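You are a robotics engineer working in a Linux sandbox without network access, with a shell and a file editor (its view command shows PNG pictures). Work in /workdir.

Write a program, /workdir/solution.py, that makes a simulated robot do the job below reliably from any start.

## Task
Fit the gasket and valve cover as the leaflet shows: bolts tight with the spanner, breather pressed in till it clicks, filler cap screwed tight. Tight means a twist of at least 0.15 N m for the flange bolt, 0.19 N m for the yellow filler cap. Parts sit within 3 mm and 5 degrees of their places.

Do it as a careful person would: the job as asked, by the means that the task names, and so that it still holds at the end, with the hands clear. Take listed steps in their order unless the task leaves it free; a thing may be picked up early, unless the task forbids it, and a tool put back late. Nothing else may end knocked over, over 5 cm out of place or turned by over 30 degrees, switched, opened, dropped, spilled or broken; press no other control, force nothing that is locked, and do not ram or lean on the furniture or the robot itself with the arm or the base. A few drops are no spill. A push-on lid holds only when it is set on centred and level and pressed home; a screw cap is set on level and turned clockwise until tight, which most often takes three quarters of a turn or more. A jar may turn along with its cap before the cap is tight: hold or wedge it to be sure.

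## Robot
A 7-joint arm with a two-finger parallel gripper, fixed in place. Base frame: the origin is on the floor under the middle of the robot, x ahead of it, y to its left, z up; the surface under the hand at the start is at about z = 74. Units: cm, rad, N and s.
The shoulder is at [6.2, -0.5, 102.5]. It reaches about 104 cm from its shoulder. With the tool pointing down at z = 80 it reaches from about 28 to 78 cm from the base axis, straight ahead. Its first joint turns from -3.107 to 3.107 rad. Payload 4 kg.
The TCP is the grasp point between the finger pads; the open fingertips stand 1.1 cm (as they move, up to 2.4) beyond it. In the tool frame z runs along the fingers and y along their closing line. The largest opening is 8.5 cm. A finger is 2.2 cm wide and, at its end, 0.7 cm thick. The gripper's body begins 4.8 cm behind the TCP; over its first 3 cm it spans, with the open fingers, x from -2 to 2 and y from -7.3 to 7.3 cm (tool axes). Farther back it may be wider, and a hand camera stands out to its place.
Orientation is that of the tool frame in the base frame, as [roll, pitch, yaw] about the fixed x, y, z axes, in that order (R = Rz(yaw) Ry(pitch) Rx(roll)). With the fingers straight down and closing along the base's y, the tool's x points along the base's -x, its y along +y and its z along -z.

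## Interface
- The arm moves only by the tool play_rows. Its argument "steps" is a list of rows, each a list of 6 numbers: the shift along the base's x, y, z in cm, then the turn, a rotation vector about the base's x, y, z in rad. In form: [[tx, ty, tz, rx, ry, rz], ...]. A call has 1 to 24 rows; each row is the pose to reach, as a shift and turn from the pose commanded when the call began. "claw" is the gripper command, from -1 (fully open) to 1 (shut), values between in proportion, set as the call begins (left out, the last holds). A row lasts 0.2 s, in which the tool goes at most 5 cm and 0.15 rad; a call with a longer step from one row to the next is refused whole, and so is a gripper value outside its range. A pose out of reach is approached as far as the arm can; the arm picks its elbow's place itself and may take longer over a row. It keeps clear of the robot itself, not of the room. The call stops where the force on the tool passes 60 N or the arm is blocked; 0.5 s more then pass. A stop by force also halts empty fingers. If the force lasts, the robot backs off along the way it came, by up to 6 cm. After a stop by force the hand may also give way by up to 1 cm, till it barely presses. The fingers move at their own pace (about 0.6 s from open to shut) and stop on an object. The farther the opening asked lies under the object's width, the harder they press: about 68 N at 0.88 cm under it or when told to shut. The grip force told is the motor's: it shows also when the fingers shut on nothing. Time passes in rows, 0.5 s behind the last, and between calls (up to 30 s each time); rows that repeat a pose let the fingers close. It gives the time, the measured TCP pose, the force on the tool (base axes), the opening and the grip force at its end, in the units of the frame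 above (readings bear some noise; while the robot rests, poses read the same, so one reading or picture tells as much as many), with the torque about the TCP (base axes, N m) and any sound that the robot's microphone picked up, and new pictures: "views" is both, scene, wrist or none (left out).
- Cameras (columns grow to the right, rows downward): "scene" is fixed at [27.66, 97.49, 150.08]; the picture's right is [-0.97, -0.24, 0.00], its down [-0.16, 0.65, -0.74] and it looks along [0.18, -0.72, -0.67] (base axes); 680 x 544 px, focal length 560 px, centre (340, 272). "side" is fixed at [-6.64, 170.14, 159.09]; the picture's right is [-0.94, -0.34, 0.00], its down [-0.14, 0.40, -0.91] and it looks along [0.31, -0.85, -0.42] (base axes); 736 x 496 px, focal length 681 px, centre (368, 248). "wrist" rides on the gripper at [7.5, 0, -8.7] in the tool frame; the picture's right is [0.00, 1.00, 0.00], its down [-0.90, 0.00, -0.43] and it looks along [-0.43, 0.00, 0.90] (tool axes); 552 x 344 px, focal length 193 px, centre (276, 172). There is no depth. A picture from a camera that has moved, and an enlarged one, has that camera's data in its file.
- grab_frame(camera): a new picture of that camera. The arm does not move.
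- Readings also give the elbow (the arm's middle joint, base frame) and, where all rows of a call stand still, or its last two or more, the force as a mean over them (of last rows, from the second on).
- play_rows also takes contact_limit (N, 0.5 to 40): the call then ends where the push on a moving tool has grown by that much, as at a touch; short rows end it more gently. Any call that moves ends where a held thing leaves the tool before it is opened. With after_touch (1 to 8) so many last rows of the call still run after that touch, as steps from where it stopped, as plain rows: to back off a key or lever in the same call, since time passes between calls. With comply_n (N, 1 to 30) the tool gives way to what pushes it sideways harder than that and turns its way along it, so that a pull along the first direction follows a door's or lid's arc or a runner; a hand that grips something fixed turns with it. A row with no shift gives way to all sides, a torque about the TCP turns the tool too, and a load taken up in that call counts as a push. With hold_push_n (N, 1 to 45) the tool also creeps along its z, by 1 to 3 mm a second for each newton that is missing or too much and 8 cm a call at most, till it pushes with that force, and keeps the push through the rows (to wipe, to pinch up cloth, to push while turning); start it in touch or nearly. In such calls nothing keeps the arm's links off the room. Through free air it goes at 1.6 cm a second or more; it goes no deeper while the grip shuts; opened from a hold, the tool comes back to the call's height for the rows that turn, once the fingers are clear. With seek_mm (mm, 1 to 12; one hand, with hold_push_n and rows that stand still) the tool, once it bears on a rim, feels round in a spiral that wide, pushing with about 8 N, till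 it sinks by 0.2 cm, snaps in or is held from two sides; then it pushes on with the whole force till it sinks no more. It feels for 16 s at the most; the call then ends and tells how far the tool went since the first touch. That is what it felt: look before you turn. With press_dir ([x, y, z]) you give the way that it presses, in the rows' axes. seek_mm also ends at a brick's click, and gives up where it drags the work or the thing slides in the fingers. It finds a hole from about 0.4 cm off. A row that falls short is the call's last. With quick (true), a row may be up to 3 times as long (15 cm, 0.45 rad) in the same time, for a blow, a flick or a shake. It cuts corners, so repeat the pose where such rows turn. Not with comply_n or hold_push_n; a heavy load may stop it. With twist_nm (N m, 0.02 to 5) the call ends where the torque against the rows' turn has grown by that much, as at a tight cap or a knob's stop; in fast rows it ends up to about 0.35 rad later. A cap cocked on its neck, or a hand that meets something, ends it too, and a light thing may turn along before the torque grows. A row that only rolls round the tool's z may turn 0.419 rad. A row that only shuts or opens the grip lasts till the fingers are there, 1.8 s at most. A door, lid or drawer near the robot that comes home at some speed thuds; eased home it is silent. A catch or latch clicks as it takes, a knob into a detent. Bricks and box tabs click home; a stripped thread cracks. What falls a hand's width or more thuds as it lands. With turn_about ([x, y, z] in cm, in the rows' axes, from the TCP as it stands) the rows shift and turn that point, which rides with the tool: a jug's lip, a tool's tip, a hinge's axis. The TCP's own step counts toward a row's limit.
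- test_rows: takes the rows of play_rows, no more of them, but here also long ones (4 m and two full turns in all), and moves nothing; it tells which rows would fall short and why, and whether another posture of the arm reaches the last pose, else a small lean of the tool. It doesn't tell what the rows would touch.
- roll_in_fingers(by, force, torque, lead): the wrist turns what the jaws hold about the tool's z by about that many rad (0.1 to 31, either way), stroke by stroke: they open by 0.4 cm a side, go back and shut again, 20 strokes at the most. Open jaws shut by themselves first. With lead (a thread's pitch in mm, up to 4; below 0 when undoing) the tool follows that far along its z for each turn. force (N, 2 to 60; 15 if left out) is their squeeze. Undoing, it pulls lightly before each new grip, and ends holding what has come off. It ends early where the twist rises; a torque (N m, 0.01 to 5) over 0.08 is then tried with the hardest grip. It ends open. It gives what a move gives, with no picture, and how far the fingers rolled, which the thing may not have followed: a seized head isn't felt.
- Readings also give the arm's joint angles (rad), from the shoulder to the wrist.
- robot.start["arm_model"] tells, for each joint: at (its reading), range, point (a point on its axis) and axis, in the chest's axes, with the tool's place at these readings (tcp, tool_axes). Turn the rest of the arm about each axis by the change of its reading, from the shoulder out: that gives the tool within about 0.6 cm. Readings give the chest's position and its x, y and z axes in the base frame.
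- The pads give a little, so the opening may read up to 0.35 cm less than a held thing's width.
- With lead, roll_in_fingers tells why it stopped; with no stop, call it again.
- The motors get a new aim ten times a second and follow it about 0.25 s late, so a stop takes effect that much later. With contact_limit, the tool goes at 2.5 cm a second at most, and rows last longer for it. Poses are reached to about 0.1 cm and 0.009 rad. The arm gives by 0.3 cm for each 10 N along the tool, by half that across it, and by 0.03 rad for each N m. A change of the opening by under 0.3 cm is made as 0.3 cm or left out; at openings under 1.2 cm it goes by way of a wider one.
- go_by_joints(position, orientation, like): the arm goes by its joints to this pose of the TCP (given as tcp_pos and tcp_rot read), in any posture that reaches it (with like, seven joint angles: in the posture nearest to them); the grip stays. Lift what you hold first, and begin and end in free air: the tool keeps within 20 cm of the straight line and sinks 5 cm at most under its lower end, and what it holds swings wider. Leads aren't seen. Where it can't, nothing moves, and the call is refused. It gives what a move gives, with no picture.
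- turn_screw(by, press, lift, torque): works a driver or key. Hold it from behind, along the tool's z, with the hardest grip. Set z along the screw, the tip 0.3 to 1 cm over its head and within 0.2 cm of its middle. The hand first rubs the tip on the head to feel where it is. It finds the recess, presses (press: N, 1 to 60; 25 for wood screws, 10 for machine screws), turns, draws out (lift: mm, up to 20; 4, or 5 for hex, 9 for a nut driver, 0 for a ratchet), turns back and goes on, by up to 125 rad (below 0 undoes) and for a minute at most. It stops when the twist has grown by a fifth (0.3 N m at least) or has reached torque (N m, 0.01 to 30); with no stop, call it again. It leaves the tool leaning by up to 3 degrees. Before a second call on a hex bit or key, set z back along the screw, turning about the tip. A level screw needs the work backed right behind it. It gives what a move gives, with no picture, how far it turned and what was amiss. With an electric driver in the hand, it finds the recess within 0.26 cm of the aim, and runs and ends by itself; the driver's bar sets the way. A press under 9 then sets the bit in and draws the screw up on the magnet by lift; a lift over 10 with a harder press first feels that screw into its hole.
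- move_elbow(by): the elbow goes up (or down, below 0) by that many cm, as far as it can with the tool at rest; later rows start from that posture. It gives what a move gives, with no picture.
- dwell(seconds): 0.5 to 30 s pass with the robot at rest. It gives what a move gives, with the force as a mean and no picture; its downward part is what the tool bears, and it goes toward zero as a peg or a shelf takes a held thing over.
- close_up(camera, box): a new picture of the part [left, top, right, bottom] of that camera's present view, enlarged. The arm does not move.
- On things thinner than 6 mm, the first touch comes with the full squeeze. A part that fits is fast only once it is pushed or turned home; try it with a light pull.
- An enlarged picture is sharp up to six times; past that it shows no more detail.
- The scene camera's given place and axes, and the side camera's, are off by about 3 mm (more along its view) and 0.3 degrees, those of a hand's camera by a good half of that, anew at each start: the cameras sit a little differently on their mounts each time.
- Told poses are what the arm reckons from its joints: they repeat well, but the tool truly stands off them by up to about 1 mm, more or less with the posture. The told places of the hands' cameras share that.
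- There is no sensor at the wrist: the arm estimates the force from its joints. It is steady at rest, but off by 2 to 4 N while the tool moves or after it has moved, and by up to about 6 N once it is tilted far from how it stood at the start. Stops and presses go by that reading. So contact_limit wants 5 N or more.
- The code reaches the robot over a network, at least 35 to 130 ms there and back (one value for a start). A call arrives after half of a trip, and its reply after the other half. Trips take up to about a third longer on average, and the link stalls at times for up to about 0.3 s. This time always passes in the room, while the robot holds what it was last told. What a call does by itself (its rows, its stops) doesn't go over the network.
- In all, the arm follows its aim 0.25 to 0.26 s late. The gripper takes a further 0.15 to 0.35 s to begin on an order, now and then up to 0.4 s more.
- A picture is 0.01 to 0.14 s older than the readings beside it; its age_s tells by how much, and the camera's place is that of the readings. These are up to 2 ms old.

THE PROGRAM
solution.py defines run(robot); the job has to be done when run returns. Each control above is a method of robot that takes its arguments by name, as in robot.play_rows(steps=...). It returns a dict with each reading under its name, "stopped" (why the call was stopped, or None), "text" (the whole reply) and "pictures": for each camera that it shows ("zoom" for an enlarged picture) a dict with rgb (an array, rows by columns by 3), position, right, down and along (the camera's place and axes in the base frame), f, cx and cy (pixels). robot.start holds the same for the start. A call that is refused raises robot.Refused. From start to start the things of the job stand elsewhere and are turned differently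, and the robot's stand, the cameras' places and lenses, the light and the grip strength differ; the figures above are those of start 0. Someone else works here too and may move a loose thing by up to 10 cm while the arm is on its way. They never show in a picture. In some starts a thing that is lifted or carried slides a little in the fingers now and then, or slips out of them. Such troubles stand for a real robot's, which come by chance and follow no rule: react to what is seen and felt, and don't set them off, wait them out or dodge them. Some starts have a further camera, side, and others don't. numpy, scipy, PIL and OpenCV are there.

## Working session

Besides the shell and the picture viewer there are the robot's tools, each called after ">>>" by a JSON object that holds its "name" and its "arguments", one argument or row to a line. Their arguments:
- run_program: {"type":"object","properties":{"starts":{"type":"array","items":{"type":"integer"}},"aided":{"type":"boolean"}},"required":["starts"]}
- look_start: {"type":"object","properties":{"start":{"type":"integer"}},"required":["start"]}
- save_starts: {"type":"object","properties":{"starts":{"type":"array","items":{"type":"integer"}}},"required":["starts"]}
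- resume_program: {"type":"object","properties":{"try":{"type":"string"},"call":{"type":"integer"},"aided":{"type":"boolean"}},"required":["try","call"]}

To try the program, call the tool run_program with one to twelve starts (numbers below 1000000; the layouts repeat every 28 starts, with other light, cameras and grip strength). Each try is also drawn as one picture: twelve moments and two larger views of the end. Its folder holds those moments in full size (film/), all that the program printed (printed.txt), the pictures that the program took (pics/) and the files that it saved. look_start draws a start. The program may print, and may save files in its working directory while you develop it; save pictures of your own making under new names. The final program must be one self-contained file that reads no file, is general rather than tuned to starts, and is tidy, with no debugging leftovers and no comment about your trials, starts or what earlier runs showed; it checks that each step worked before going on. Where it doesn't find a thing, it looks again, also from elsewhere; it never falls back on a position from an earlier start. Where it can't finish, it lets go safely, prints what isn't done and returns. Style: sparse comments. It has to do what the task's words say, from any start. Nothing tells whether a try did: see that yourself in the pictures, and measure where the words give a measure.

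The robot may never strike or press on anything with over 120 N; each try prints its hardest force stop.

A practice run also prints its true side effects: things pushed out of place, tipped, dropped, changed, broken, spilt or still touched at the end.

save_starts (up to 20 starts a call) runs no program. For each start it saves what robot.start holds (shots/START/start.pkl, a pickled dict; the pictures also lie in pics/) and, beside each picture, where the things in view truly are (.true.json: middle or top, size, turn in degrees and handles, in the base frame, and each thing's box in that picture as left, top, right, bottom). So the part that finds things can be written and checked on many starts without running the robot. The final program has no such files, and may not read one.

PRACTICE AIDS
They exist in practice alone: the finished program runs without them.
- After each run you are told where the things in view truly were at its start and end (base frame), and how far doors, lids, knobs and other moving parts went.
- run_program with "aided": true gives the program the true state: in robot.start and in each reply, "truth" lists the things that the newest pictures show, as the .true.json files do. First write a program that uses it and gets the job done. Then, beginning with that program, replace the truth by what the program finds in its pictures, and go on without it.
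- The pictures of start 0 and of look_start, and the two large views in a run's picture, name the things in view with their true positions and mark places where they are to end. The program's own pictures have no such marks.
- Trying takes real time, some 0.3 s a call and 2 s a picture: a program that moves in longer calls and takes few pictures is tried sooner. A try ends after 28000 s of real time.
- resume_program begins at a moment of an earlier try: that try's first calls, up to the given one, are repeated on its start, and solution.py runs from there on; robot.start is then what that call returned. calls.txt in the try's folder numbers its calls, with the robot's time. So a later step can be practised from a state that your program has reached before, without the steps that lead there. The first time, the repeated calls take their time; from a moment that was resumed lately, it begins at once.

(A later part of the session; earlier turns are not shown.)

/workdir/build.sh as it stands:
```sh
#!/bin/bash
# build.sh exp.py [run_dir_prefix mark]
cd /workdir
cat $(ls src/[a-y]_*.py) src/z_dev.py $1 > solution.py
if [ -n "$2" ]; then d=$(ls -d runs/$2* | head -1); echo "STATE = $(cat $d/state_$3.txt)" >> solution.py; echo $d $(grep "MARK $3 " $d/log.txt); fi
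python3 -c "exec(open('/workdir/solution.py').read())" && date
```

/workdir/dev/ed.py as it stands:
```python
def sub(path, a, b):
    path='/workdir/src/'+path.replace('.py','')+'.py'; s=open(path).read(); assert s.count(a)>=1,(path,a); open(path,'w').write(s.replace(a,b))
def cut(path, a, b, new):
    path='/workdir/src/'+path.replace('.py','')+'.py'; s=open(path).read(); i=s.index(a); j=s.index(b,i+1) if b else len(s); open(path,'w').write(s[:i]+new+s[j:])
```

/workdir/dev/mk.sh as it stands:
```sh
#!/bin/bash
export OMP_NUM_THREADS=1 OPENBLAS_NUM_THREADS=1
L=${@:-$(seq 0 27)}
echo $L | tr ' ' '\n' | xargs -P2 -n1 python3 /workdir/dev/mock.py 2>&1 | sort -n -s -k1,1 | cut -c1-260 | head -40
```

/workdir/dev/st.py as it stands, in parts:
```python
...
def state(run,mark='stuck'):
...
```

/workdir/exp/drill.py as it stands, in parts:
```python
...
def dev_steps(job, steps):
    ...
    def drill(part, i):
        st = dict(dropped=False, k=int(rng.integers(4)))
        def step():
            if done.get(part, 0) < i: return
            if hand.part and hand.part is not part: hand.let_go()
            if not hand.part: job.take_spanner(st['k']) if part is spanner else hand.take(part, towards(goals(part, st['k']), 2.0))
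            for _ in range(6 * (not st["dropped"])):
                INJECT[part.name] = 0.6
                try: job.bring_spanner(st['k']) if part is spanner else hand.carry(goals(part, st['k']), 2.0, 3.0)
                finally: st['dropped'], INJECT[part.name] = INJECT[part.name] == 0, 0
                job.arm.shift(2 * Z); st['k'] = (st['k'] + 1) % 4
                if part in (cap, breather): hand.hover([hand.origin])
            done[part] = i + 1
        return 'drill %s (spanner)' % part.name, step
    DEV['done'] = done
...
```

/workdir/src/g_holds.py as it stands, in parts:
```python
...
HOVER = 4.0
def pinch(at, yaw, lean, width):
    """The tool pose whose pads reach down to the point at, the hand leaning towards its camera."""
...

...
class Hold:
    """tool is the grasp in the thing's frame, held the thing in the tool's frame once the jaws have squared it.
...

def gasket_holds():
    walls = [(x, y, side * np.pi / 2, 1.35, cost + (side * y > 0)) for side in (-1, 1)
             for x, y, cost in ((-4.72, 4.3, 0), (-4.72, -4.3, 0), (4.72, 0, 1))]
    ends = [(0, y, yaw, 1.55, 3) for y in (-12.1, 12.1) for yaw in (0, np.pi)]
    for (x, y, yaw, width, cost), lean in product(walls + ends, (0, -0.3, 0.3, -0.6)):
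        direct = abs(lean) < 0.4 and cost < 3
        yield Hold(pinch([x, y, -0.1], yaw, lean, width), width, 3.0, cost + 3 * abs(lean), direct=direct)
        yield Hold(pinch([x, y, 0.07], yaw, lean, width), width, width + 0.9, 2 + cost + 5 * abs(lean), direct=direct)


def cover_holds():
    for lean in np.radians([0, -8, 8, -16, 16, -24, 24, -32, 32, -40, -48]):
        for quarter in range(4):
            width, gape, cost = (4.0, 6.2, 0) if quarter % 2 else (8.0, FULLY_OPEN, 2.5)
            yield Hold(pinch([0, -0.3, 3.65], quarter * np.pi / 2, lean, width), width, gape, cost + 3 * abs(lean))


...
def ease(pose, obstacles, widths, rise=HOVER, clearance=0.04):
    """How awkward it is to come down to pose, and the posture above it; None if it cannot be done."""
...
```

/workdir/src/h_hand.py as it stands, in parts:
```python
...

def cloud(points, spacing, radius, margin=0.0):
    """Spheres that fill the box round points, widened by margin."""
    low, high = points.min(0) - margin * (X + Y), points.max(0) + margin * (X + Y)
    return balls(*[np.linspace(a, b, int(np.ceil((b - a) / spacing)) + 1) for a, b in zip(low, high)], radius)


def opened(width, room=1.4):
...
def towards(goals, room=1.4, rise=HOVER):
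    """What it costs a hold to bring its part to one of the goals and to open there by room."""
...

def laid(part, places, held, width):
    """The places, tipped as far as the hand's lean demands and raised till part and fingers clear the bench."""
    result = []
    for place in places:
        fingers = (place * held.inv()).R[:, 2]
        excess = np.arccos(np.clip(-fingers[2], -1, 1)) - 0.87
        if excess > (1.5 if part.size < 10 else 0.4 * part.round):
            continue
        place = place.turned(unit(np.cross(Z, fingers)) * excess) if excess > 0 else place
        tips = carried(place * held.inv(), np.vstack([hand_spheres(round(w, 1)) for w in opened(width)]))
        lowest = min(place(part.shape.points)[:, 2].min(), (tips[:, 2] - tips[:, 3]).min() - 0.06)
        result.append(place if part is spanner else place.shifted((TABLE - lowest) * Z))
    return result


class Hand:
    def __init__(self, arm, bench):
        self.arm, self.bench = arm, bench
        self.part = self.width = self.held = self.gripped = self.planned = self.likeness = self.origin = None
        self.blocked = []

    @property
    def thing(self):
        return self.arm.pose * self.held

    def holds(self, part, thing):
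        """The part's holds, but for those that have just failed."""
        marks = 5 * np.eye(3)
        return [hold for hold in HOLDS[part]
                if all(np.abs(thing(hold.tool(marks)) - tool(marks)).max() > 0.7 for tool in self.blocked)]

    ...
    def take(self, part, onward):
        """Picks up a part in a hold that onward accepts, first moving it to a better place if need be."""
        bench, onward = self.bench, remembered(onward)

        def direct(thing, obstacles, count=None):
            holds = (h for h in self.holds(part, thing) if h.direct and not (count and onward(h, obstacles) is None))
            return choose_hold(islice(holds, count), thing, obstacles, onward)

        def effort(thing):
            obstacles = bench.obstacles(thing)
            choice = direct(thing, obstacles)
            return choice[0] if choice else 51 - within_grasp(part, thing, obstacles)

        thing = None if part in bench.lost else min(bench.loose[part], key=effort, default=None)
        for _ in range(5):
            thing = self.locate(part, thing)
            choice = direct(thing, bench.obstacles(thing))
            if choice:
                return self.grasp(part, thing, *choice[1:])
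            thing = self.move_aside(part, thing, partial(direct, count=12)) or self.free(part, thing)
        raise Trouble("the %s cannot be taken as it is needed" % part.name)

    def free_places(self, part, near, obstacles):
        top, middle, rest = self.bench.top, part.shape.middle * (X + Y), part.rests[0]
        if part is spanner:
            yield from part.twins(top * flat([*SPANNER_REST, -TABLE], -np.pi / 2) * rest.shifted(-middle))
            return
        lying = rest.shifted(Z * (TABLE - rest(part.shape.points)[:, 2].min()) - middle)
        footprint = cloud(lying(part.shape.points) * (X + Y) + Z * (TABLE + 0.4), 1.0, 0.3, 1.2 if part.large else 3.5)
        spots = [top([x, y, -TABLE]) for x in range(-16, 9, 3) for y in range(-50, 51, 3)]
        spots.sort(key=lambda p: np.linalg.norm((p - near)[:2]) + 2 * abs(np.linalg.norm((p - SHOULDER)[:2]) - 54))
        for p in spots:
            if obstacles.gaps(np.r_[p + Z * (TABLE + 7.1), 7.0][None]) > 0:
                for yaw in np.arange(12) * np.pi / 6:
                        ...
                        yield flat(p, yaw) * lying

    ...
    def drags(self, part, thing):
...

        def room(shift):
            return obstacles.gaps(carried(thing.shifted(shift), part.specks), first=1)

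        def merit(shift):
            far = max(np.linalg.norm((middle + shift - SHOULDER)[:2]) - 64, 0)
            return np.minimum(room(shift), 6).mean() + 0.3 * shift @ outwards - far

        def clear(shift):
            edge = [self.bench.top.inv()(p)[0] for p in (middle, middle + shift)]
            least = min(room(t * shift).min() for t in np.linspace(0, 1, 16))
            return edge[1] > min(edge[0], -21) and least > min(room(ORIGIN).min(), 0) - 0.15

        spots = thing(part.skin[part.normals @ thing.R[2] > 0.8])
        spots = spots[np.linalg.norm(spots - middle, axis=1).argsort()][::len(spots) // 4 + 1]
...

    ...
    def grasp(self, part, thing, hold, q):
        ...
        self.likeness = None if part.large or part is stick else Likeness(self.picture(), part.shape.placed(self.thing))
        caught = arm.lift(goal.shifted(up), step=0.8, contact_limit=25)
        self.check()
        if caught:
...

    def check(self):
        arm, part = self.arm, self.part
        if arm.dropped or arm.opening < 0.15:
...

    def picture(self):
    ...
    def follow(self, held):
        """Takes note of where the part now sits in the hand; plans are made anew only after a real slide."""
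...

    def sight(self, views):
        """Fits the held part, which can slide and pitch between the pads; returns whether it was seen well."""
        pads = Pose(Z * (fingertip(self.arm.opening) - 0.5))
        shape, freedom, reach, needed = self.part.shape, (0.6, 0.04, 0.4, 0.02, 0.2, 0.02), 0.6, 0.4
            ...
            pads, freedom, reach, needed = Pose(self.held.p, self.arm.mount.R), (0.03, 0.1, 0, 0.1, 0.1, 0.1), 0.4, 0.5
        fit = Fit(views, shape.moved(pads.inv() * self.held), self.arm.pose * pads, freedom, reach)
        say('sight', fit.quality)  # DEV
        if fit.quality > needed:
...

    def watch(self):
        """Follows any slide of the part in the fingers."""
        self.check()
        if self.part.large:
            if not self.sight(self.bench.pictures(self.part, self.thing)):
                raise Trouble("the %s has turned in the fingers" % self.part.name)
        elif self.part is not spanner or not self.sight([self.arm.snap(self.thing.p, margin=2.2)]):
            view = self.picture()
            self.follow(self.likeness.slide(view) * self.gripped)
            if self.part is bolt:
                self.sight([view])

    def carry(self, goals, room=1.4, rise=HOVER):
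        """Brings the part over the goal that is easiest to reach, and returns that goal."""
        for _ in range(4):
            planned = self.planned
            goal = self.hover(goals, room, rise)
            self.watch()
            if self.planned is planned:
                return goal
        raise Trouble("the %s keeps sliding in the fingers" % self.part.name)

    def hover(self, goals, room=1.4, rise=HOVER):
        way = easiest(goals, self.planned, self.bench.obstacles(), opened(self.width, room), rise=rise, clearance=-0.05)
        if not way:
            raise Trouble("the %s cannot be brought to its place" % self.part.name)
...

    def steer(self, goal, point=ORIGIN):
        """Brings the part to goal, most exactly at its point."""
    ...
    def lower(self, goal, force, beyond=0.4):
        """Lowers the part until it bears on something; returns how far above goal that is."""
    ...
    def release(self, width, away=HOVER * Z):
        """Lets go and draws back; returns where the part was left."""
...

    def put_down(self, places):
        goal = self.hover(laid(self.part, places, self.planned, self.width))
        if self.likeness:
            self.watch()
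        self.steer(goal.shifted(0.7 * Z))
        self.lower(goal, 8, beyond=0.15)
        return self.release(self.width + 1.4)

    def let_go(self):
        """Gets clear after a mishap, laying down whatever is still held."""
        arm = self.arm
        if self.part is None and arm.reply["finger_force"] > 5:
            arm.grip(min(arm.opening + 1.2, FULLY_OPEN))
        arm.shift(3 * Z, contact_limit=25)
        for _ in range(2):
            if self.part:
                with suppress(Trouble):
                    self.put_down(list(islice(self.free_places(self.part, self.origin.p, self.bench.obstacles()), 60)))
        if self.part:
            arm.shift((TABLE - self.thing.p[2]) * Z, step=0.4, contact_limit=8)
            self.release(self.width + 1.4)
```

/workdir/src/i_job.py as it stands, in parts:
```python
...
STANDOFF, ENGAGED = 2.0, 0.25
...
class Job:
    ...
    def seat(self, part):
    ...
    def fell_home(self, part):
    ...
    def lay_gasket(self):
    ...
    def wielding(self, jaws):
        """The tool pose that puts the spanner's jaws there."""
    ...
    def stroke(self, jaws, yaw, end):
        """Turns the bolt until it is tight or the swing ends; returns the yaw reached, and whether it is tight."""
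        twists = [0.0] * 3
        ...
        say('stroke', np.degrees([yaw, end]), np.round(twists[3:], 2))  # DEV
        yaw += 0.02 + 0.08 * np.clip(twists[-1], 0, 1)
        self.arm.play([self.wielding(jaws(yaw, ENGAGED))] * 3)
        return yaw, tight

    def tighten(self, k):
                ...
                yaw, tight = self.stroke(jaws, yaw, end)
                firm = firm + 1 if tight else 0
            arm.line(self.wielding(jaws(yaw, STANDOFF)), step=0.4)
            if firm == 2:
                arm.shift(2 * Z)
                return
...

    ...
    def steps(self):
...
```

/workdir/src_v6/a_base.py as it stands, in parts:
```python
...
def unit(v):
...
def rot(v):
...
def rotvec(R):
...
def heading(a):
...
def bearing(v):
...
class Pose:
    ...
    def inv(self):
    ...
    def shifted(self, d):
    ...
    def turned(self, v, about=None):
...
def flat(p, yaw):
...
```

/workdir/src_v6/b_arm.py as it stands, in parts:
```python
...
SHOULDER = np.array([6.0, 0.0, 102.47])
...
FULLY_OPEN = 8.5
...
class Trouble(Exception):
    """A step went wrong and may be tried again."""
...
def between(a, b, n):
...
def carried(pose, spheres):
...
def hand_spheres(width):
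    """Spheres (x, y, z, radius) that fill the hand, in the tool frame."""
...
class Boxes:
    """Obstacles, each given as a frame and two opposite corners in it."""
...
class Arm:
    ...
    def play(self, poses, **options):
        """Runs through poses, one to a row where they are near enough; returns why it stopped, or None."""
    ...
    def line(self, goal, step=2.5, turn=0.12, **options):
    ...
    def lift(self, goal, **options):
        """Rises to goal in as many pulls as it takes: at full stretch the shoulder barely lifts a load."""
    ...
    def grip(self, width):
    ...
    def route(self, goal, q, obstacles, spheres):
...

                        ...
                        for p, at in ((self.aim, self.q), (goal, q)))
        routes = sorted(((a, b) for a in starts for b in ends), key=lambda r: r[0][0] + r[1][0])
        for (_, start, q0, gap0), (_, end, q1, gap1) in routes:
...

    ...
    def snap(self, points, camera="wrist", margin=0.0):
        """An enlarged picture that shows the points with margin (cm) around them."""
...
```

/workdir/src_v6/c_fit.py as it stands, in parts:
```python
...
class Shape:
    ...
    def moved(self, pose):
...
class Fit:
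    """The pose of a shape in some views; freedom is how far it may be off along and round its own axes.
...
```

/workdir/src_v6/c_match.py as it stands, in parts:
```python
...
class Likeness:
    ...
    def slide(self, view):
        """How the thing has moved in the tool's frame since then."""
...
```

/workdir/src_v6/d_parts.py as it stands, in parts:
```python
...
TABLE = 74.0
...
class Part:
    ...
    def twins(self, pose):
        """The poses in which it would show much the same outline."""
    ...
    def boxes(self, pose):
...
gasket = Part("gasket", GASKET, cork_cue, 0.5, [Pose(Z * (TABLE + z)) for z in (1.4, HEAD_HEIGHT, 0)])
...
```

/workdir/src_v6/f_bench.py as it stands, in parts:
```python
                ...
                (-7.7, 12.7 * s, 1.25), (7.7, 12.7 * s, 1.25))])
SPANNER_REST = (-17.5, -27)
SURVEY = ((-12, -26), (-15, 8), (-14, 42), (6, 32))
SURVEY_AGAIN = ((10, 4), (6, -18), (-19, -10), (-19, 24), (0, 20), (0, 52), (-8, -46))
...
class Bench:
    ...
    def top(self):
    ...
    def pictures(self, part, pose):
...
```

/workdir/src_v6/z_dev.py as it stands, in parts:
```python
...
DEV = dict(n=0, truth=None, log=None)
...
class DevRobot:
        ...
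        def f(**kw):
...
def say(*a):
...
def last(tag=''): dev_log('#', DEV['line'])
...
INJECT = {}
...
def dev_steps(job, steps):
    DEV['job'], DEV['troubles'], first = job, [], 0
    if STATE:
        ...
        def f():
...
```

```bash
cd /workdir && cp -r src src_v7 && python3 - <<'E'
exec(open('dev/ed.py').read())
# --- arm
cut('b_arm.py','        for _ in range(5):\n            stop = self.line(goal, **options)','    @property\n    def roll','''        for _ in range(5):
            stop = self.line(goal, **options)
            if not stop or "blocked" not in stop:
                return stop
        return stop if goal.p[2] - self.pose.p[2] > 2 else None

''')
sub('b_arm.py','key=lambda r: r[0][0] + r[1][0])','key=lambda r: r[0][0] + r[1][0] + 99 * (r[0][3] < -0.3))')
# --- holds
cut('g_holds.py','def gasket_holds():','def cover_holds','''def gasket_holds():
    sites = ([(-4.72, y, 0) for y in (4.3, -4.3)] + [(4.72, 0, 1)] + [(-4.72, y, 3) for y in (0, 6.8, -6.8)]
             + [(4.72, y, 3) for y in (2.8, -2.8, 9, -9)] + [(x, y, 4) for x in (0, 2.3, -2.3) for y in (-12.1, 12.1)])
    for (x, y, cost), side, lean in product(sites, (-1, 1), np.arange(-4, 5) * 0.3):
        yaw, width = (side * np.pi / 2, 1.35) if abs(x) > 4 else ((side + 1) * np.pi / 2, 1.55)
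        for depth, gape, extra in ((0.1, 3.0, 0), (-0.07, width + 0.9, 2 + 2 * abs(lean)), (0.6, 3.0, 1)):
            yield Hold(pinch([x, y, -depth], yaw, lean, width), width, gape, cost + extra + (side * y > 0) + 3 * abs(lean),
                       direct=abs(lean) < 0.4 and cost < 3 and depth < 0.5)


''')
# --- bench
sub('f_bench.py','SPANNER_REST = (-17.5, -27)\n','HOMES = {spanner: [flat([-17.5, -27, 0], -np.pi / 2)], gasket: [Pose([-1, y - 30.5, 0]) for y in (0, 1, -1, 2, -2)]}\n')
# --- hand
cut('h_hand.py','def laid(','class Hand','''def laid(part, places, held, width):
    """The places, tipped as far as the hand's lean demands and raised till part and fingers are clear."""
    result = []
    for place in places:
        floor, fingers = place(part.shape.points)[:, 2].min(), (place * held.inv()).R[:, 2]
        excess = np.arccos(np.clip(-fingers[2], -1, 1)) - 0.87
        if excess > (1.5 if part.size < 10 else 1.1 if part.large else 0.4 * part.round):
            continue
        place = place.turned(unit(np.cross(Z, fingers)) * excess) if excess > 0 else place
        tips = carried(place * held.inv(), np.vstack([hand_spheres(round(w, 1)) for w in opened(width)]))
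        rise = max(floor - place(part.shape.points)[:, 2].min(), TABLE + 0.06 - (tips[:, 2] - tips[:, 3]).min())
        result.append(place.shifted(rise * Z))
    return result


def stretch(point):
    return np.linalg.norm((point - SHOULDER)[:2])


def slides(part, thing, shift, obstacles, margin=0.0):
    """Whether a part can slide along the bench by shift without running into anything."""
    gaps = [obstacles.gaps(carried(thing.shifted(t * shift), part.specks), first=1).min() for t in np.linspace(0, 1, 16)]
    return min(gaps) > min(gaps[0], margin) - 0.15


''')
sub('h_hand.py','''        if part is spanner:
            yield from part.twins(top * flat([*SPANNER_REST, -TABLE], -np.pi / 2) * rest.shifted(-middle))
            return
''','''        if part in HOMES:
            for home in HOMES[part]:
                yield from part.twins(top * home * rest.shifted(-middle - TABLE * Z))
            return
''')
sub('h_hand.py','2 * abs(np.linalg.norm((p - SHOULDER)[:2]) - 54)','2 * abs(stretch(p) - 54)')
cut('h_hand.py','        def room(shift):','        spots = thing(part.skin','''        def merit(shift):
            room = obstacles.gaps(carried(thing.shifted(shift), part.specks), first=1)
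            return np.minimum(room, 6).mean() + 0.3 * shift @ outwards - max(stretch(middle + shift) - 64, 0)

        def clear(shift):
            edge = [self.bench.top.inv()(p)[0] for p in (middle, middle + shift)]
            return edge[1] > min(edge[0], -21) and slides(part, thing, shift, obstacles)

''')
sub('h_hand.py','''        caught = arm.lift(goal.shifted(up), step=0.8, contact_limit=25)
''','''        if part is cover and stretch(goal.p) > LIFTING_REACH:
            goal = self.draw_in()
        caught = arm.lift(goal.shifted(up), step=0.8, contact_limit=25)
''')
sub('h_hand.py','''    def check(self):
''','''    def draw_in(self):
        """Slides the gripped part nearer, to where the shoulder can lift it; returns the tool's pose there."""
        arm, obstacles = self.arm, self.bench.obstacles()
        shifts = [d * heading(bearing(SHOULDER - arm.aim.p) + a) for d in range(2, 15, 2) for a in np.arange(-5, 6) * 0.2]
        for shift in sorted(shifts, key=lambda s: max(stretch(arm.aim.p + s), LIFTING_REACH - 3) + 0.1 * np.linalg.norm(s)):
            way = between(arm.aim, arm.aim.shifted(shift), 4)
            if (slides(self.part, self.thing, shift, obstacles, 1.0) and follow(arm.q, way) is not None
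                    and all(ease(pose, obstacles, (self.width,)) for pose in way)):
                say('draw in', shift)  # DEV
                arm.shift(shift + 0.1 * Z, step=0.5, contact_limit=20)
                last()  # DEV
                break
        return arm.aim

    def check(self):
''')
sub('h_hand.py','''
def cloud(''','''
LIFTING_REACH = 82


def cloud(''')
cut('h_hand.py','    def sight(self, views):','        pads = Pose(Z','''    def sight(self, views, pitches=(0,)):
        """Fits the held part, which can slide and pitch between the pads; returns whether it was seen well."""
''')
sub('h_hand.py','''        fit = Fit(views, shape.moved(pads.inv() * self.held), self.arm.pose * pads, freedom, reach)
''','''        fit = max((Fit(views, shape.moved(pads.inv() * self.held), self.arm.pose * pads * Pose(R=rot(Y * pitch)),
                       freedom, reach) for pitch in pitches), key=lambda f: f.quality)
''')
cut('h_hand.py','    def watch(self):','    def hover(','''    def watch(self):
        """Follows any slide of the part in the fingers; returns whether its place there is known."""
        self.check()
        if self.part.large:
            return (self.sight(self.bench.pictures(self.part, self.thing))
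                    or self.sight([self.arm.snap(self.thing.p, margin=999)], np.arange(-15, 16) * 0.06))
        if self.likeness and not (self.part is spanner and self.sight([self.arm.snap(self.thing.p, margin=2.2)])):
            view = self.picture()
            self.follow(self.likeness.slide(view) * self.gripped)
            if self.part is bolt:
                self.sight([view])
        return True

    def carry(self, goals, room=1.4, rise=HOVER):
        """Brings the part over the goal that is easiest to reach, and returns that goal."""
        for _ in range(4):
            planned = self.planned
            goal = self.hover(goals, room, rise)
            if not self.watch():
                break
            if self.planned is planned:
                return goal
        raise Trouble("the %s has turned in the fingers" % self.part.name)

''')
cut('h_hand.py','    def put_down(self, places):',None,'''    def put_down(self, places):
        for _ in range(3):
            planned = self.planned
            goal = self.hover(laid(self.part, places, planned, self.width))
            self.watch()
            if self.planned is planned:
                break
        self.steer(goal.shifted(0.7 * Z))
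        self.lower(goal, 8, beyond=0.15)
        return self.release(self.width + 1.4)

    def let_go(self):
        """Gets clear after a mishap, laying down whatever is still held."""
        arm = self.arm
        if self.part is None and arm.reply["finger_force"] > 5:
            arm.grip(min(arm.opening + 1.2, FULLY_OPEN))
        arm.shift(3 * Z, contact_limit=25)
        for _ in range(2):
            if self.part:
                with suppress(Trouble):
                    self.watch()
                    self.put_down(list(islice(self.free_places(self.part, self.origin.p, self.bench.obstacles()), 60)))
        if self.part:
            arm.shift((TABLE - self.thing.p[2]) * Z, step=0.4, contact_limit=25 if self.part is cover else 8)
            self.release(self.width + 1.4)
''')
# --- job
sub('i_job.py','''        yaw += 0.02 + 0.08 * np.clip(twists[-1], 0, 1)
        self.arm.play([self.wielding(jaws(yaw, ENGAGED))] * 3)
        return yaw, tight
''','''        return self.disengage(jaws, yaw + 0.02 + 0.08 * np.clip(twists[-1], 0, 1)), tight

    def disengage(self, jaws, yaw):
        """Draws the jaws off the head, easing them to either side where they bind; returns their yaw."""
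        for eased in yaw + np.array([0, 0.04, -0.03, 0.08, 0.02, -0.06]):
            self.arm.play([self.wielding(jaws(eased, ENGAGED))] * 3)
            if not self.arm.line(self.wielding(jaws(eased, STANDOFF)), step=0.4, contact_limit=12):
                return eased
            last(); say('BINDS', eased - yaw)  # DEV
            self.hand.check()
        raise Trouble("the spanner binds on the bolt")
''')
sub('i_job.py','''                firm = firm + 1 if tight else 0
            arm.line(self.wielding(jaws(yaw, STANDOFF)), step=0.4)
''','''                firm = firm + 1 if tight else 0
            else:
                arm.line(self.wielding(jaws(yaw, STANDOFF)), step=0.4)
''')
sub('i_job.py','"""Turns the bolt until it is tight or the swing ends; returns the yaw reached, and whether it is tight."""','"""Turns the bolt until it is tight or the swing ends, and draws off; returns the yaw, and whether it is tight."""')
E
cat > dev/t1.py <<'E'
exec(open('/workdir/dev/st.py').read())
import time
OUT=[];j=state('32_88','stuck');b,h=j.bench,j.hand
print=_print
print([(b.top.inv()*g).p for g in b.loose[gasket]],[np.degrees(rotvec((b.top.inv()*g).R)) for g in b.loose[gasket]])
h.blocked=[];h.part=None;b.lost={}
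t=time.time()
try: j.lay_gasket()
except Trouble as e: print('T',e)
print(OUT,time.time()-t)
E
python3 dev/t1.py -v 2>&1 | cut -c1-1500
```

```text
[array([ 6.851, -4.1  ,  5.803])] [array([ 3.88 , 45.36 ,  3.764])]
['measure gasket 1 1.0 0.0 ', 'measure gasket 2 1.0 0.0 ', 'rest 8.3 True ', 'aside gasket 10 True [ 6.85 -4.1   5.8 ]', 'grasp gasket 309 5.8 3.0', 'hover 1.0', 'sight 1.0', 'follow ', 'measure gasket 1 1.0 0.0 ', 'measure gasket 2 1.0 0.0 ', 'rest 0.15 True ', 'grasp gasket 5 0.9 3.0', 'hover 1.0', 'sight 1.0', 'follow ', 'laid gasket 1.0 1 0.0 0.0  '] 4.064982652664185
```

```bash
cd /workdir && python3 - <<'E'
exec(open('dev/ed.py').read())
cut('g_holds.py','    for (x, y, cost), side, lean in product(sites','def cover_holds','''    body = Boxes(gasket.boxes(Pose()))
    for (x, y, cost), side, lean in product(sites, (-1, 1), np.arange(-4, 5) * 0.3):
        yaw, width = (side * np.pi / 2, 1.35) if abs(x) > 4 else ((side + 1) * np.pi / 2, 1.55)
        for depth, gape, extra in ((0.1, 3.0, 0), (-0.07, width + 0.9, 2 + 2 * abs(lean)), (0.6, 3.0, 1)):
            tool, direct = pinch([x, y, -depth], yaw, lean, width), abs(lean) < 0.4 and cost < 3 and depth < 0.5
            if body.gaps(carried(tool, hand_spheres(gape))).min() > 0.1:
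                yield Hold(tool, width, gape, cost + extra + (side * y > 0) + 3 * abs(lean), direct=direct)


''')
E
cat > exp/drill2.py <<'E'
_steps = dev_steps
def dev_steps(job, steps):
    hand, rng, done = job.hand, DEV['rng'], {}
    def drill(part, i):
        st = dict(dropped=False)
        def step():
            if done.get(part, 0) < i or job.bench.fitted[part] or job.fell_home(part): return
            goals = [job.seat(part).shifted(Z * (part is gasket))]
            if not hand.part: hand.take(part, towards(goals))
            for _ in range(6 * (not st["dropped"])):
                INJECT[part.name] = 0.5
                try: hand.carry(goals)
                finally: st['dropped'], INJECT[part.name] = INJECT[part.name] == 0, 0
                hand.hover([hand.origin])
            done[part] = i + 1
        return 'drill %s' % part.name, step
    DEV['done'] = done
    return _steps(job, steps[:2] + [drill(gasket, i) for i in range(4)] + steps[2:3] + [drill(cover, i) for i in range(3)] + steps[3:4])
def dev_end(undone):
    from itertools import groupby
    builtins.print({p.name[:3]: n for p, n in DEV['done'].items()}, undone[:1], '; '.join('%s x%d' % (k.replace('the ', ''), len(list(g))) for k, g in groupby(t for t in DEV['troubles'] if 'slipped' not in t)))
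E
python3 dev/t1.py -v 2>&1 | cut -c1-600; dev/mk.sh 3 9 2>&1 | cut -c1-400; sed -n 62,70p runs/032_start87/log.txt | cut -c1-90
```

```text
[array([ 6.851, -4.1  ,  5.803])] [array([ 3.88 , 45.36 ,  3.764])]
['measure gasket 1 1.0 0.0 ', 'measure gasket 2 1.0 0.0 ', 'rest 8.3 True ', 'aside gasket 10 True [ 6.85 -4.1   5.8 ]', 'grasp gasket 273 5.8 3.0', 'hover 1.0', 'sight 1.0', 'follow ', 'measure gasket 1 1.0 0.0 ', 'measure gasket 2 1.0 0.0 ', 'rest 0.15 True ', 'grasp gasket 5 0.9 3.0', 'hover 1.0', 'sight 1.0', 'follow ', 'laid gasket 1.0 1 0.0 0.0  '] 3.919721841812134
3 ok calls 503 sim 777 cpu 51 aside cover 24 True [ 1.61 28.12  0.  ] | slow lay the cover 15 | aside bolt 24 True [-14.14 -12.36   0.66] | aside bolt 24 True [-10.61   3.07   0.66] | aside bolt 24 True [-13.42  14.21   0.66] | aside bolt 24 True [-13.58  35.6
9 ok calls 503 sim 676 cpu 29 aside bolt 24 True [-18.77  23.31   0.66] | aside bolt 24 True [-10.49  12.12   0.66] | slow tighten bolt 1 13
44 115.9 play {'claw': 0.76} [61.3, -1.17, 77.71] [3.14, 0.002, -1.571] F [0.1, -0.1, 1.8]
45 118.3 play {'contact_limit': 25} [61.31, -1.19, 81.68] [3.142, 0.002, -1.571] F [-0.3, 
46 120.1 play {} [61.27, -1.2, 91.72] [3.142, 0.002, -1.571] F [0.2, 1.3, -1.5] T [-0.22, 
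47 122.6 go_b {} [62.29, 29.24, 94.07] [3.142, 0.0, -1.571] F [0.1, -0.1, -1.7] T [0.02, -
48 123.8 play {} [62.29, 29.26, 89.1] [3.14, 0.002, -1.571] F [-0.2, 0.1, -1.6] T [0.03, -
PIC 26 wrist ['pictures', 'watch', 'carry', 'lay_gasket']
PIC 27 wrist ['pictures', 'watch', 'carry', 'lay_gasket']
# sight 0.88
# follow <[0.02, -0.08, 0.11] [-0.2, 0.0, -0.1]> gas?
```

```bash
cd /workdir && ./build.sh exp/drill2.py
```

```text
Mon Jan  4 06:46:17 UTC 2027
```

>>> {"name": "run_program", "arguments": {
  "starts": [84,85,86,87,88,89,90,91,92,93,94,95],
  "aided": true
}}

```text
start 84: the program ran to its end; ended at 800 s after 360 calls; force stops 0; side effects: none; picture: runs/035_start84/film.png
truly, at the start (base frame, cm): cork gasket middle [61.0, -15.5, 75.5], turned -90.0 degrees; small valve cover middle [69.2, 46.9, 76.7], turned -96.0 degrees; flange bolt middle [38.5, 38.8, 74.5], turned 159.0 degrees; flange bolt middle [53.8, 51.8, 74.5], turned -82.0 degrees; flange bolt middle [37.3, 21.7, 74.5], turned -129.0 degrees; flange bolt middle [52.2, 36.6, 74.5], turned 111.0 degrees; breather valve middle [43.6, 3.3, 75.0], turned -87.0 degrees; yellow filler cap middle [51.6, 61.7, 75.7], turned 63.0 degrees; combination spanner middle [44.5, -12.0, 75.8], turned -90.0 degrees
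truly, at the end (base frame, cm): cork gasket middle [62.5, 14.4, 82.6], turned -88.0 degrees; small valve cover middle [69.2, 46.9, 76.7], turned -96.0 degrees; flange bolt middle [38.5, 38.8, 74.5], turned 159.0 degrees; flange bolt middle [53.8, 51.8, 74.5], turned -82.0 degrees; flange bolt middle [37.3, 21.7, 74.5], turned -129.0 degrees; flange bolt middle [52.2, 36.6, 74.5], turned 111.0 degrees; breather valve middle [43.6, 3.3, 75.0], turned -87.0 degrees; yellow filler cap middle [51.6, 61.7, 75.7], turned 63.0 degrees; combination spanner middle [44.5, -12.0, 75.8], turned -90.0 degrees
{'gas': 2} ['lay the gasket'] 6 gasket was not found x2

start 85: the program ran to its end; ended at 2340 s after 921 calls; force stops 0; side effects: none; picture: runs/035_start85/film.png
truly, at the start (base frame, cm): cork gasket middle [61.0, -10.5, 75.5], turned -90.0 degrees; small valve cover middle [58.2, 62.7, 76.7], turned 112.0 degrees; flange bolt middle [40.2, 59.4, 74.5], turned -169.0 degrees; flange bolt middle [48.3, 22.1, 74.5], turned -128.0 degrees; flange bolt middle [39.6, 4.6, 74.5], turned -102.0 degrees; flange bolt middle [51.8, 29.9, 74.9], turned -179.0 degrees; breather valve middle [45.5, 35.6, 74.9], turned -65.0 degrees; yellow filler cap middle [56.5, 41.7, 75.7], turned -95.0 degrees
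truly, at the end (base frame, cm): cork gasket middle [61.9, 20.0, 82.0], turned -90.0 degrees; small valve cover middle [61.8, 51.9, 77.1], turned -33.0 degrees; flange bolt middle [40.2, 59.4, 74.5], turned -169.0 degrees; flange bolt middle [48.3, 22.1, 74.5], turned -128.0 degrees; flange bolt middle [39.6, 4.6, 74.5], turned -102.0 degrees; flange bolt middle [52.3, 30.6, 74.5], turned -7.0 degrees; breather valve middle [46.4, 35.9, 75.0], turned -172.0 degrees; yellow filler cap middle [50.7, 56.8, 75.8], turned 38.0 degrees; combination spanner middle [44.5, -7.0, 75.8], turned -90.0 degrees
{'gas': 4, 'cov': 1} ['drill cover'] 6 gasket was not found x1; 8 cover was not found x2

start 86: the program ran to its end; ended at 988 s after 445 calls; force stops 0; side effects: vc gasket on the floor; picture: runs/035_start86/film.png
truly, at the start (base frame, cm): cork gasket middle [66.0, -25.5, 75.5], turned -90.0 degrees; small valve cover middle [71.0, 34.9, 76.7], turned 72.0 degrees; flange bolt middle [47.6, 30.6, 74.5], turned 86.0 degrees; flange bolt middle [43.7, -7.1, 74.5], turned -90.0 degrees; flange bolt middle [54.9, 0.4, 74.5], turned -138.0 degrees; flange bolt middle [53.1, 18.1, 74.5], turned -165.0 degrees; breather valve middle [44.5, 22.6, 74.9], turned -76.0 degrees; yellow filler cap middle [49.7, 50.1, 75.7], turned 68.0 degrees
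truly, at the end (base frame, cm): cork gasket middle [30.2, 3.6, 3.2], turned 179.0 degrees; small valve cover middle [71.0, 34.9, 76.7], turned 72.0 degrees; flange bolt middle [47.6, 30.6, 74.5], turned 86.0 degrees; flange bolt middle [43.7, -7.1, 74.5], turned -90.0 degrees; flange bolt middle [54.9, 0.4, 74.5], turned -138.0 degrees; flange bolt middle [53.1, 18.1, 74.5], turned -165.0 degrees; breather valve middle [44.5, 22.6, 74.9], turned -76.0 degrees; yellow filler cap middle [49.7, 50.1, 75.7], turned 68.0 degrees; combination spanner middle [49.5, -22.0, 75.8], turned -90.0 degrees
{'gas': 4} ['lay the gasket'] 6 arm was stopped on its way: held thing left tool x1; 6 gasket was not found x2

start 87: the program ran to its end; ended at 742 s after 309 calls; force stops 0; side effects: none; picture: runs/035_start87/film.png
truly, at the start (base frame, cm): cork gasket middle [66.0, -5.5, 75.5], turned -90.0 degrees; small valve cover middle [68.7, 53.0, 76.7], turned 71.0 degrees; flange bolt middle [51.3, 12.5, 74.5], turned -114.0 degrees; flange bolt middle [53.7, 58.8, 74.5], turned -152.0 degrees; flange bolt middle [55.9, 26.4, 74.5], turned -175.0 degrees; flange bolt middle [52.7, 37.8, 74.5], turned 167.0 degrees; breather valve middle [54.1, 47.1, 74.9], turned -180.0 degrees; yellow filler cap middle [43.8, 39.5, 75.7], turned -80.0 degrees
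truly, at the end (base frame, cm): cork gasket middle [66.5, 25.7, 82.9], turned -88.0 degrees; small valve cover middle [68.7, 53.0, 76.7], turned 71.0 degrees; flange bolt middle [51.3, 12.5, 74.5], turned -114.0 degrees; flange bolt middle [53.7, 58.8, 74.5], turned -152.0 degrees; flange bolt middle [55.9, 26.4, 74.5], turned -175.0 degrees; flange bolt middle [52.7, 37.8, 74.5], turned 167.0 degrees; breather valve middle [54.1, 47.1, 74.9], turned -180.0 degrees; yellow filler cap middle [43.8, 39.5, 75.7], turned -80.0 degrees; combination spanner middle [49.5, -2.0, 75.8], turned -90.0 degrees
{} ['drill gasket'] 2 gasket was not found x2

start 88: the program ran to its end; ended at 1379 s after 649 calls; force stops 0; side effects: none; picture: runs/035_start88/film.png
truly, at the start (base frame, cm): cork gasket middle [61.0, -20.5, 75.5], turned -90.0 degrees; small valve cover middle [65.0, 35.0, 76.7], turned 175.0 degrees; flange bolt middle [47.6, 6.3, 74.5], turned -161.0 degrees; flange bolt middle [51.9, 6.8, 74.5], turned -22.0 degrees; flange bolt middle [50.5, 22.2, 74.5], turned 134.0 degrees; flange bolt middle [39.4, 17.4, 74.5], turned -157.0 degrees; breather valve middle [40.2, 36.0, 74.9], turned 101.0 degrees; yellow filler cap middle [42.8, 25.4, 75.7], turned 51.0 degrees; combination spanner middle [44.5, -17.0, 75.8], turned -90.0 degrees
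truly, at the end (base frame, cm): cork gasket middle [61.9, 10.0, 81.9], turned 90.0 degrees; small valve cover middle [61.9, 10.0, 84.8], turned -90.0 degrees; flange bolt middle [47.6, 6.3, 74.5], turned -161.0 degrees; flange bolt middle [51.9, 6.8, 74.5], turned -22.0 degrees; flange bolt middle [50.5, 22.2, 74.5], turned 134.0 degrees; flange bolt middle [39.4, 17.4, 74.5], turned -157.0 degrees; breather valve middle [40.2, 36.0, 74.9], turned 101.0 degrees; yellow filler cap middle [42.8, 25.4, 75.7], turned 51.0 degrees; combination spanner middle [44.5, -17.1, 75.8], turned -90.0 degrees
{'gas': 4, 'cov': 3} [] 4 gasket was not gripped x1; 6 arm was stopped on its way: held thing left tool x1; 10 arm did not reach its pose x1

start 89: the program ran to its end; ended at 386 s after 181 calls; force stops 0; side effects: none; picture: runs/035_start89/film.png
truly, at the start (base frame, cm): cork gasket middle [66.0, -10.5, 75.5], turned -90.0 degrees; small valve cover middle [68.0, 52.3, 76.7], turned -104.0 degrees; flange bolt middle [42.3, 19.9, 74.3], turned -175.0 degrees; flange bolt middle [44.5, 38.3, 74.5], turned 157.0 degrees; flange bolt middle [43.6, 8.6, 74.5], turned 43.0 degrees; flange bolt middle [46.0, 30.4, 74.5], turned 178.0 degrees; breather valve middle [46.8, 35.8, 74.9], turned -130.0 degrees; yellow filler cap middle [46.9, 56.8, 75.7], turned -176.0 degrees
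truly, at the end (base frame, cm): cork gasket middle [61.8, 15.5, 81.7], turned -106.0 degrees; small valve cover middle [68.0, 52.3, 76.7], turned -104.0 degrees; flange bolt middle [42.3, 19.9, 74.3], turned -175.0 degrees; flange bolt middle [44.5, 38.3, 74.5], turned 157.0 degrees; flange bolt middle [43.6, 8.6, 74.5], turned 43.0 degrees; flange bolt middle [46.0, 30.4, 74.5], turned 178.0 degrees; breather valve middle [46.8, 35.8, 74.9], turned -130.0 degrees; yellow filler cap middle [46.9, 56.8, 75.7], turned -176.0 degrees; combination spanner middle [49.5, -7.0, 75.8], turned -90.0 degrees; leaflet middle [89.0, 13.8, 87.3], turned -102.0 degrees
{'gas': 1} ['drill gasket'] 3 gasket was not gripped x3; 3 gasket cannot be reached x4

start 90: the program ran to its end; ended at 2112 s after 839 calls; force stops 0; side effects: vc cover was dropped, not set down; picture: runs/035_start90/film.png
truly, at the start (base frame, cm): cork gasket middle [51.0, -0.5, 75.5], turned -90.0 degrees; small valve cover middle [52.8, 66.0, 76.7], turned 89.0 degrees; flange bolt middle [58.5, 45.3, 74.9], turned 62.0 degrees; flange bolt middle [44.9, 47.8, 74.5], turned 93.0 degrees; flange bolt middle [50.4, 14.7, 74.5], turned -68.0 degrees; flange bolt middle [29.4, 18.1, 74.5], turned -96.0 degrees; breather valve middle [30.7, 62.8, 74.9], turned 104.0 degrees; yellow filler cap middle [39.7, 31.7, 75.7], turned 64.0 degrees; combination spanner middle [34.5, 3.0, 75.8], turned -90.0 degrees
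truly, at the end (base frame, cm): cork gasket middle [52.1, 29.9, 82.0], turned -90.0 degrees; small valve cover middle [45.0, 31.9, 84.2], turned 178.0 degrees; flange bolt middle [58.5, 45.3, 74.9], turned 63.0 degrees; flange bolt middle [45.0, 48.1, 74.5], turned 76.0 degrees; flange bolt middle [50.4, 14.7, 74.5], turned -67.0 degrees; flange bolt middle [29.4, 18.1, 74.5], turned -96.0 degrees; breather valve middle [30.7, 62.8, 74.9], turned 104.0 degrees; yellow filler cap middle [41.2, 30.4, 75.7], turned 74.0 degrees; combination spanner middle [34.5, 3.0, 75.8], turned -90.0 degrees
{'gas': 4, 'cov': 2} ['drill cover'] 6 arm was stopped on its way: held thing left tool x1; 7 cover is no longer where it was x1; 9 cover was not found x2

start 91: the program ran to its end; ended at 491 s after 235 calls; force stops 0; side effects: none; picture: runs/035_start91/film.png
truly, at the start (base frame, cm): cork gasket middle [66.0, -15.5, 75.5], turned -90.0 degrees; small valve cover middle [68.2, 36.8, 76.7], turned -179.0 degrees; flange bolt middle [44.0, 39.5, 74.5], turned 162.0 degrees; flange bolt middle [44.0, 4.0, 74.5], turned -161.0 degrees; flange bolt middle [52.7, 1.0, 74.5], turned 130.0 degrees; flange bolt middle [56.2, 18.4, 74.5], turned 49.0 degrees; breather valve middle [49.5, 52.2, 74.9], turned -73.0 degrees; yellow filler cap middle [65.4, 51.1, 75.7], turned 41.0 degrees; combination spanner middle [49.5, -12.0, 75.8], turned -90.0 degrees
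truly, at the end (base frame, cm): cork gasket middle [69.6, 13.2, 83.4], turned -91.0 degrees; small valve cover middle [68.2, 36.8, 76.7], turned -179.0 degrees; flange bolt middle [44.0, 39.5, 74.5], turned 162.0 degrees; flange bolt middle [44.0, 4.0, 74.5], turned -161.0 degrees; flange bolt middle [52.7, 1.0, 74.5], turned 130.0 degrees; flange bolt middle [56.2, 18.4, 74.5], turned 49.0 degrees; breather valve middle [49.5, 52.2, 74.9], turned -73.0 degrees; yellow filler cap middle [65.4, 51.1, 75.7], turned 41.0 degrees; combination spanner middle [49.5, -12.0, 75.8], turned -90.0 degrees
{'gas': 2} ['drill gasket'] 4 gasket was not gripped x3; 4 gasket cannot be reached x4

start 92: the program ran to its end; ended at 653 s after 318 calls; force stops 0; side effects: none; picture: runs/035_start92/film.png
truly, at the start (base frame, cm): cork gasket middle [61.0, -20.5, 75.5], turned -90.0 degrees; small valve cover middle [66.9, 46.0, 76.7], turned -103.0 degrees; flange bolt middle [45.0, -3.9, 74.5], turned -117.0 degrees; flange bolt middle [58.7, -5.6, 74.5], turned 132.0 degrees; flange bolt middle [51.5, -1.0, 74.5], turned 143.0 degrees; flange bolt middle [48.7, 6.8, 74.5], turned 111.0 degrees; breather valve middle [47.3, 16.7, 74.9], turned 90.0 degrees; yellow filler cap middle [48.3, 23.9, 75.7], turned -4.0 degrees
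truly, at the end (base frame, cm): cork gasket middle [50.9, 14.4, 80.0], turned -45.0 degrees; small valve cover middle [66.9, 46.0, 76.7], turned -103.0 degrees; flange bolt middle [45.0, -3.9, 74.5], turned -116.0 degrees; flange bolt middle [58.7, -5.6, 74.5], turned 132.0 degrees; flange bolt middle [51.5, -1.0, 74.5], turned 143.0 degrees; flange bolt middle [48.7, 6.8, 74.5], turned 111.0 degrees; breather valve middle [50.2, 16.1, 75.0], turned 164.0 degrees; yellow filler cap middle [47.1, 24.4, 75.7], turned -6.0 degrees; combination spanner middle [44.5, -17.0, 75.8], turned -90.0 degrees
{'gas': 2} ['drill gasket'] 3 gasket was not gripped x1; 4 gasket was not gripped x3; 4 gasket cannot be reached x4

start 93: the program ran to its end; ended at 793 s after 375 calls; force stops 0; side effects: none; picture: runs/035_start93/film.png
truly, at the start (base frame, cm): cork gasket middle [71.0, -15.5, 75.5], turned -90.0 degrees; small valve cover middle [74.4, 41.1, 76.7], turned 8.0 degrees; flange bolt middle [54.5, 39.5, 74.7], turned 43.0 degrees; flange bolt middle [53.8, 44.7, 74.5], turned -100.0 degrees; flange bolt middle [46.9, 38.9, 74.4], turned -91.0 degrees; flange bolt middle [60.1, 26.1, 74.5], turned -144.0 degrees; breather valve middle [51.2, 55.5, 74.9], turned 102.0 degrees; yellow filler cap middle [50.4, 26.1, 75.7], turned -125.0 degrees
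truly, at the end (base frame, cm): cork gasket middle [72.0, 15.0, 82.0], turned -90.0 degrees; small valve cover middle [74.4, 41.1, 76.7], turned 8.0 degrees; flange bolt middle [54.5, 39.5, 74.7], turned 43.0 degrees; flange bolt middle [53.8, 44.7, 74.5], turned -100.0 degrees; flange bolt middle [46.9, 38.9, 74.4], turned -91.0 degrees; flange bolt middle [60.1, 26.1, 74.5], turned -144.0 degrees; breather valve middle [51.2, 55.5, 74.9], turned 102.0 degrees; yellow filler cap middle [50.4, 26.1, 75.7], turned -125.0 degrees; combination spanner middle [54.5, -12.0, 75.8], turned -90.0 degrees
{'gas': 2} ['lay the gasket'] 6 gasket was not found x2

start 94: the program ran to its end; ended at 2325 s after 931 calls; force stops 0; side effects: none; picture: runs/035_start94/film.png
truly, at the start (base frame, cm): cork gasket middle [66.0, -15.5, 75.5], turned -90.0 degrees; small valve cover middle [69.7, 50.2, 76.7], turned 105.0 degrees; flange bolt middle [69.4, 32.4, 74.5], turned 151.0 degrees; flange bolt middle [54.1, 18.4, 74.5], turned 93.0 degrees; flange bolt middle [54.4, 5.0, 74.5], turned -172.0 degrees; flange bolt middle [54.3, 32.4, 74.5], turned 78.0 degrees; breather valve middle [55.1, 24.9, 74.9], turned 123.0 degrees; yellow filler cap middle [52.3, 49.0, 75.7], turned 26.0 degrees
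truly, at the end (base frame, cm): cork gasket middle [67.0, 14.9, 82.0], turned -90.0 degrees; small valve cover middle [54.3, 26.8, 77.7], turned -102.0 degrees; flange bolt middle [69.3, 32.3, 74.5], turned -145.0 degrees; flange bolt middle [54.1, 18.4, 74.5], turned 93.0 degrees; flange bolt middle [54.4, 5.0, 74.5], turned -172.0 degrees; flange bolt middle [51.8, 34.5, 74.5], turned -169.0 degrees; breather valve middle [53.0, 22.1, 75.0], turned 44.0 degrees; yellow filler cap middle [52.3, 49.0, 75.7], turned 26.0 degrees; combination spanner middle [49.5, -12.0, 75.8], turned -90.0 degrees
{'gas': 4, 'cov': 2} ['drill cover'] 6 gasket was not found x1; 9 cover was not found x2

start 95: the program ran to its end; ended at 2253 s after 875 calls; force stops 0; side effects: none; picture: runs/035_start95/film.png
truly, at the start (base frame, cm): cork gasket middle [56.0, -15.5, 75.5], turned -90.0 degrees; small valve cover middle [58.2, 48.8, 76.7], turned 75.0 degrees; flange bolt middle [47.0, 16.0, 74.9], turned -163.0 degrees; flange bolt middle [35.5, 36.7, 74.5], turned 160.0 degrees; flange bolt middle [43.5, 28.8, 74.5], turned 118.0 degrees; flange bolt middle [33.2, 29.6, 74.5], turned -86.0 degrees; breather valve middle [38.2, 25.7, 74.9], turned 114.0 degrees; yellow filler cap middle [38.6, 48.4, 75.7], turned -91.0 degrees
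truly, at the end (base frame, cm): cork gasket middle [57.0, 15.0, 82.0], turned -90.0 degrees; small valve cover middle [57.1, 14.9, 84.8], turned -90.0 degrees; flange bolt middle [47.6, 15.4, 74.9], turned -33.0 degrees; flange bolt middle [35.5, 36.7, 74.5], turned 160.0 degrees; flange bolt middle [43.5, 28.8, 74.5], turned 118.0 degrees; flange bolt middle [33.2, 29.6, 74.5], turned -86.0 degrees; breather valve middle [38.2, 25.7, 74.9], turned 114.0 degrees; yellow filler cap middle [38.6, 48.4, 75.7], turned -91.0 degrees; combination spanner middle [39.5, -12.1, 75.8], turned -90.0 degrees
{'gas': 4} ['lay the cover'] 2 arm was stopped on its way: out of reach x1; 3 gasket was not gripped x3; 4 arm was stopped on its way: out of reach x1; 6 gasket was not found x1; 10 cover was not found x2
```

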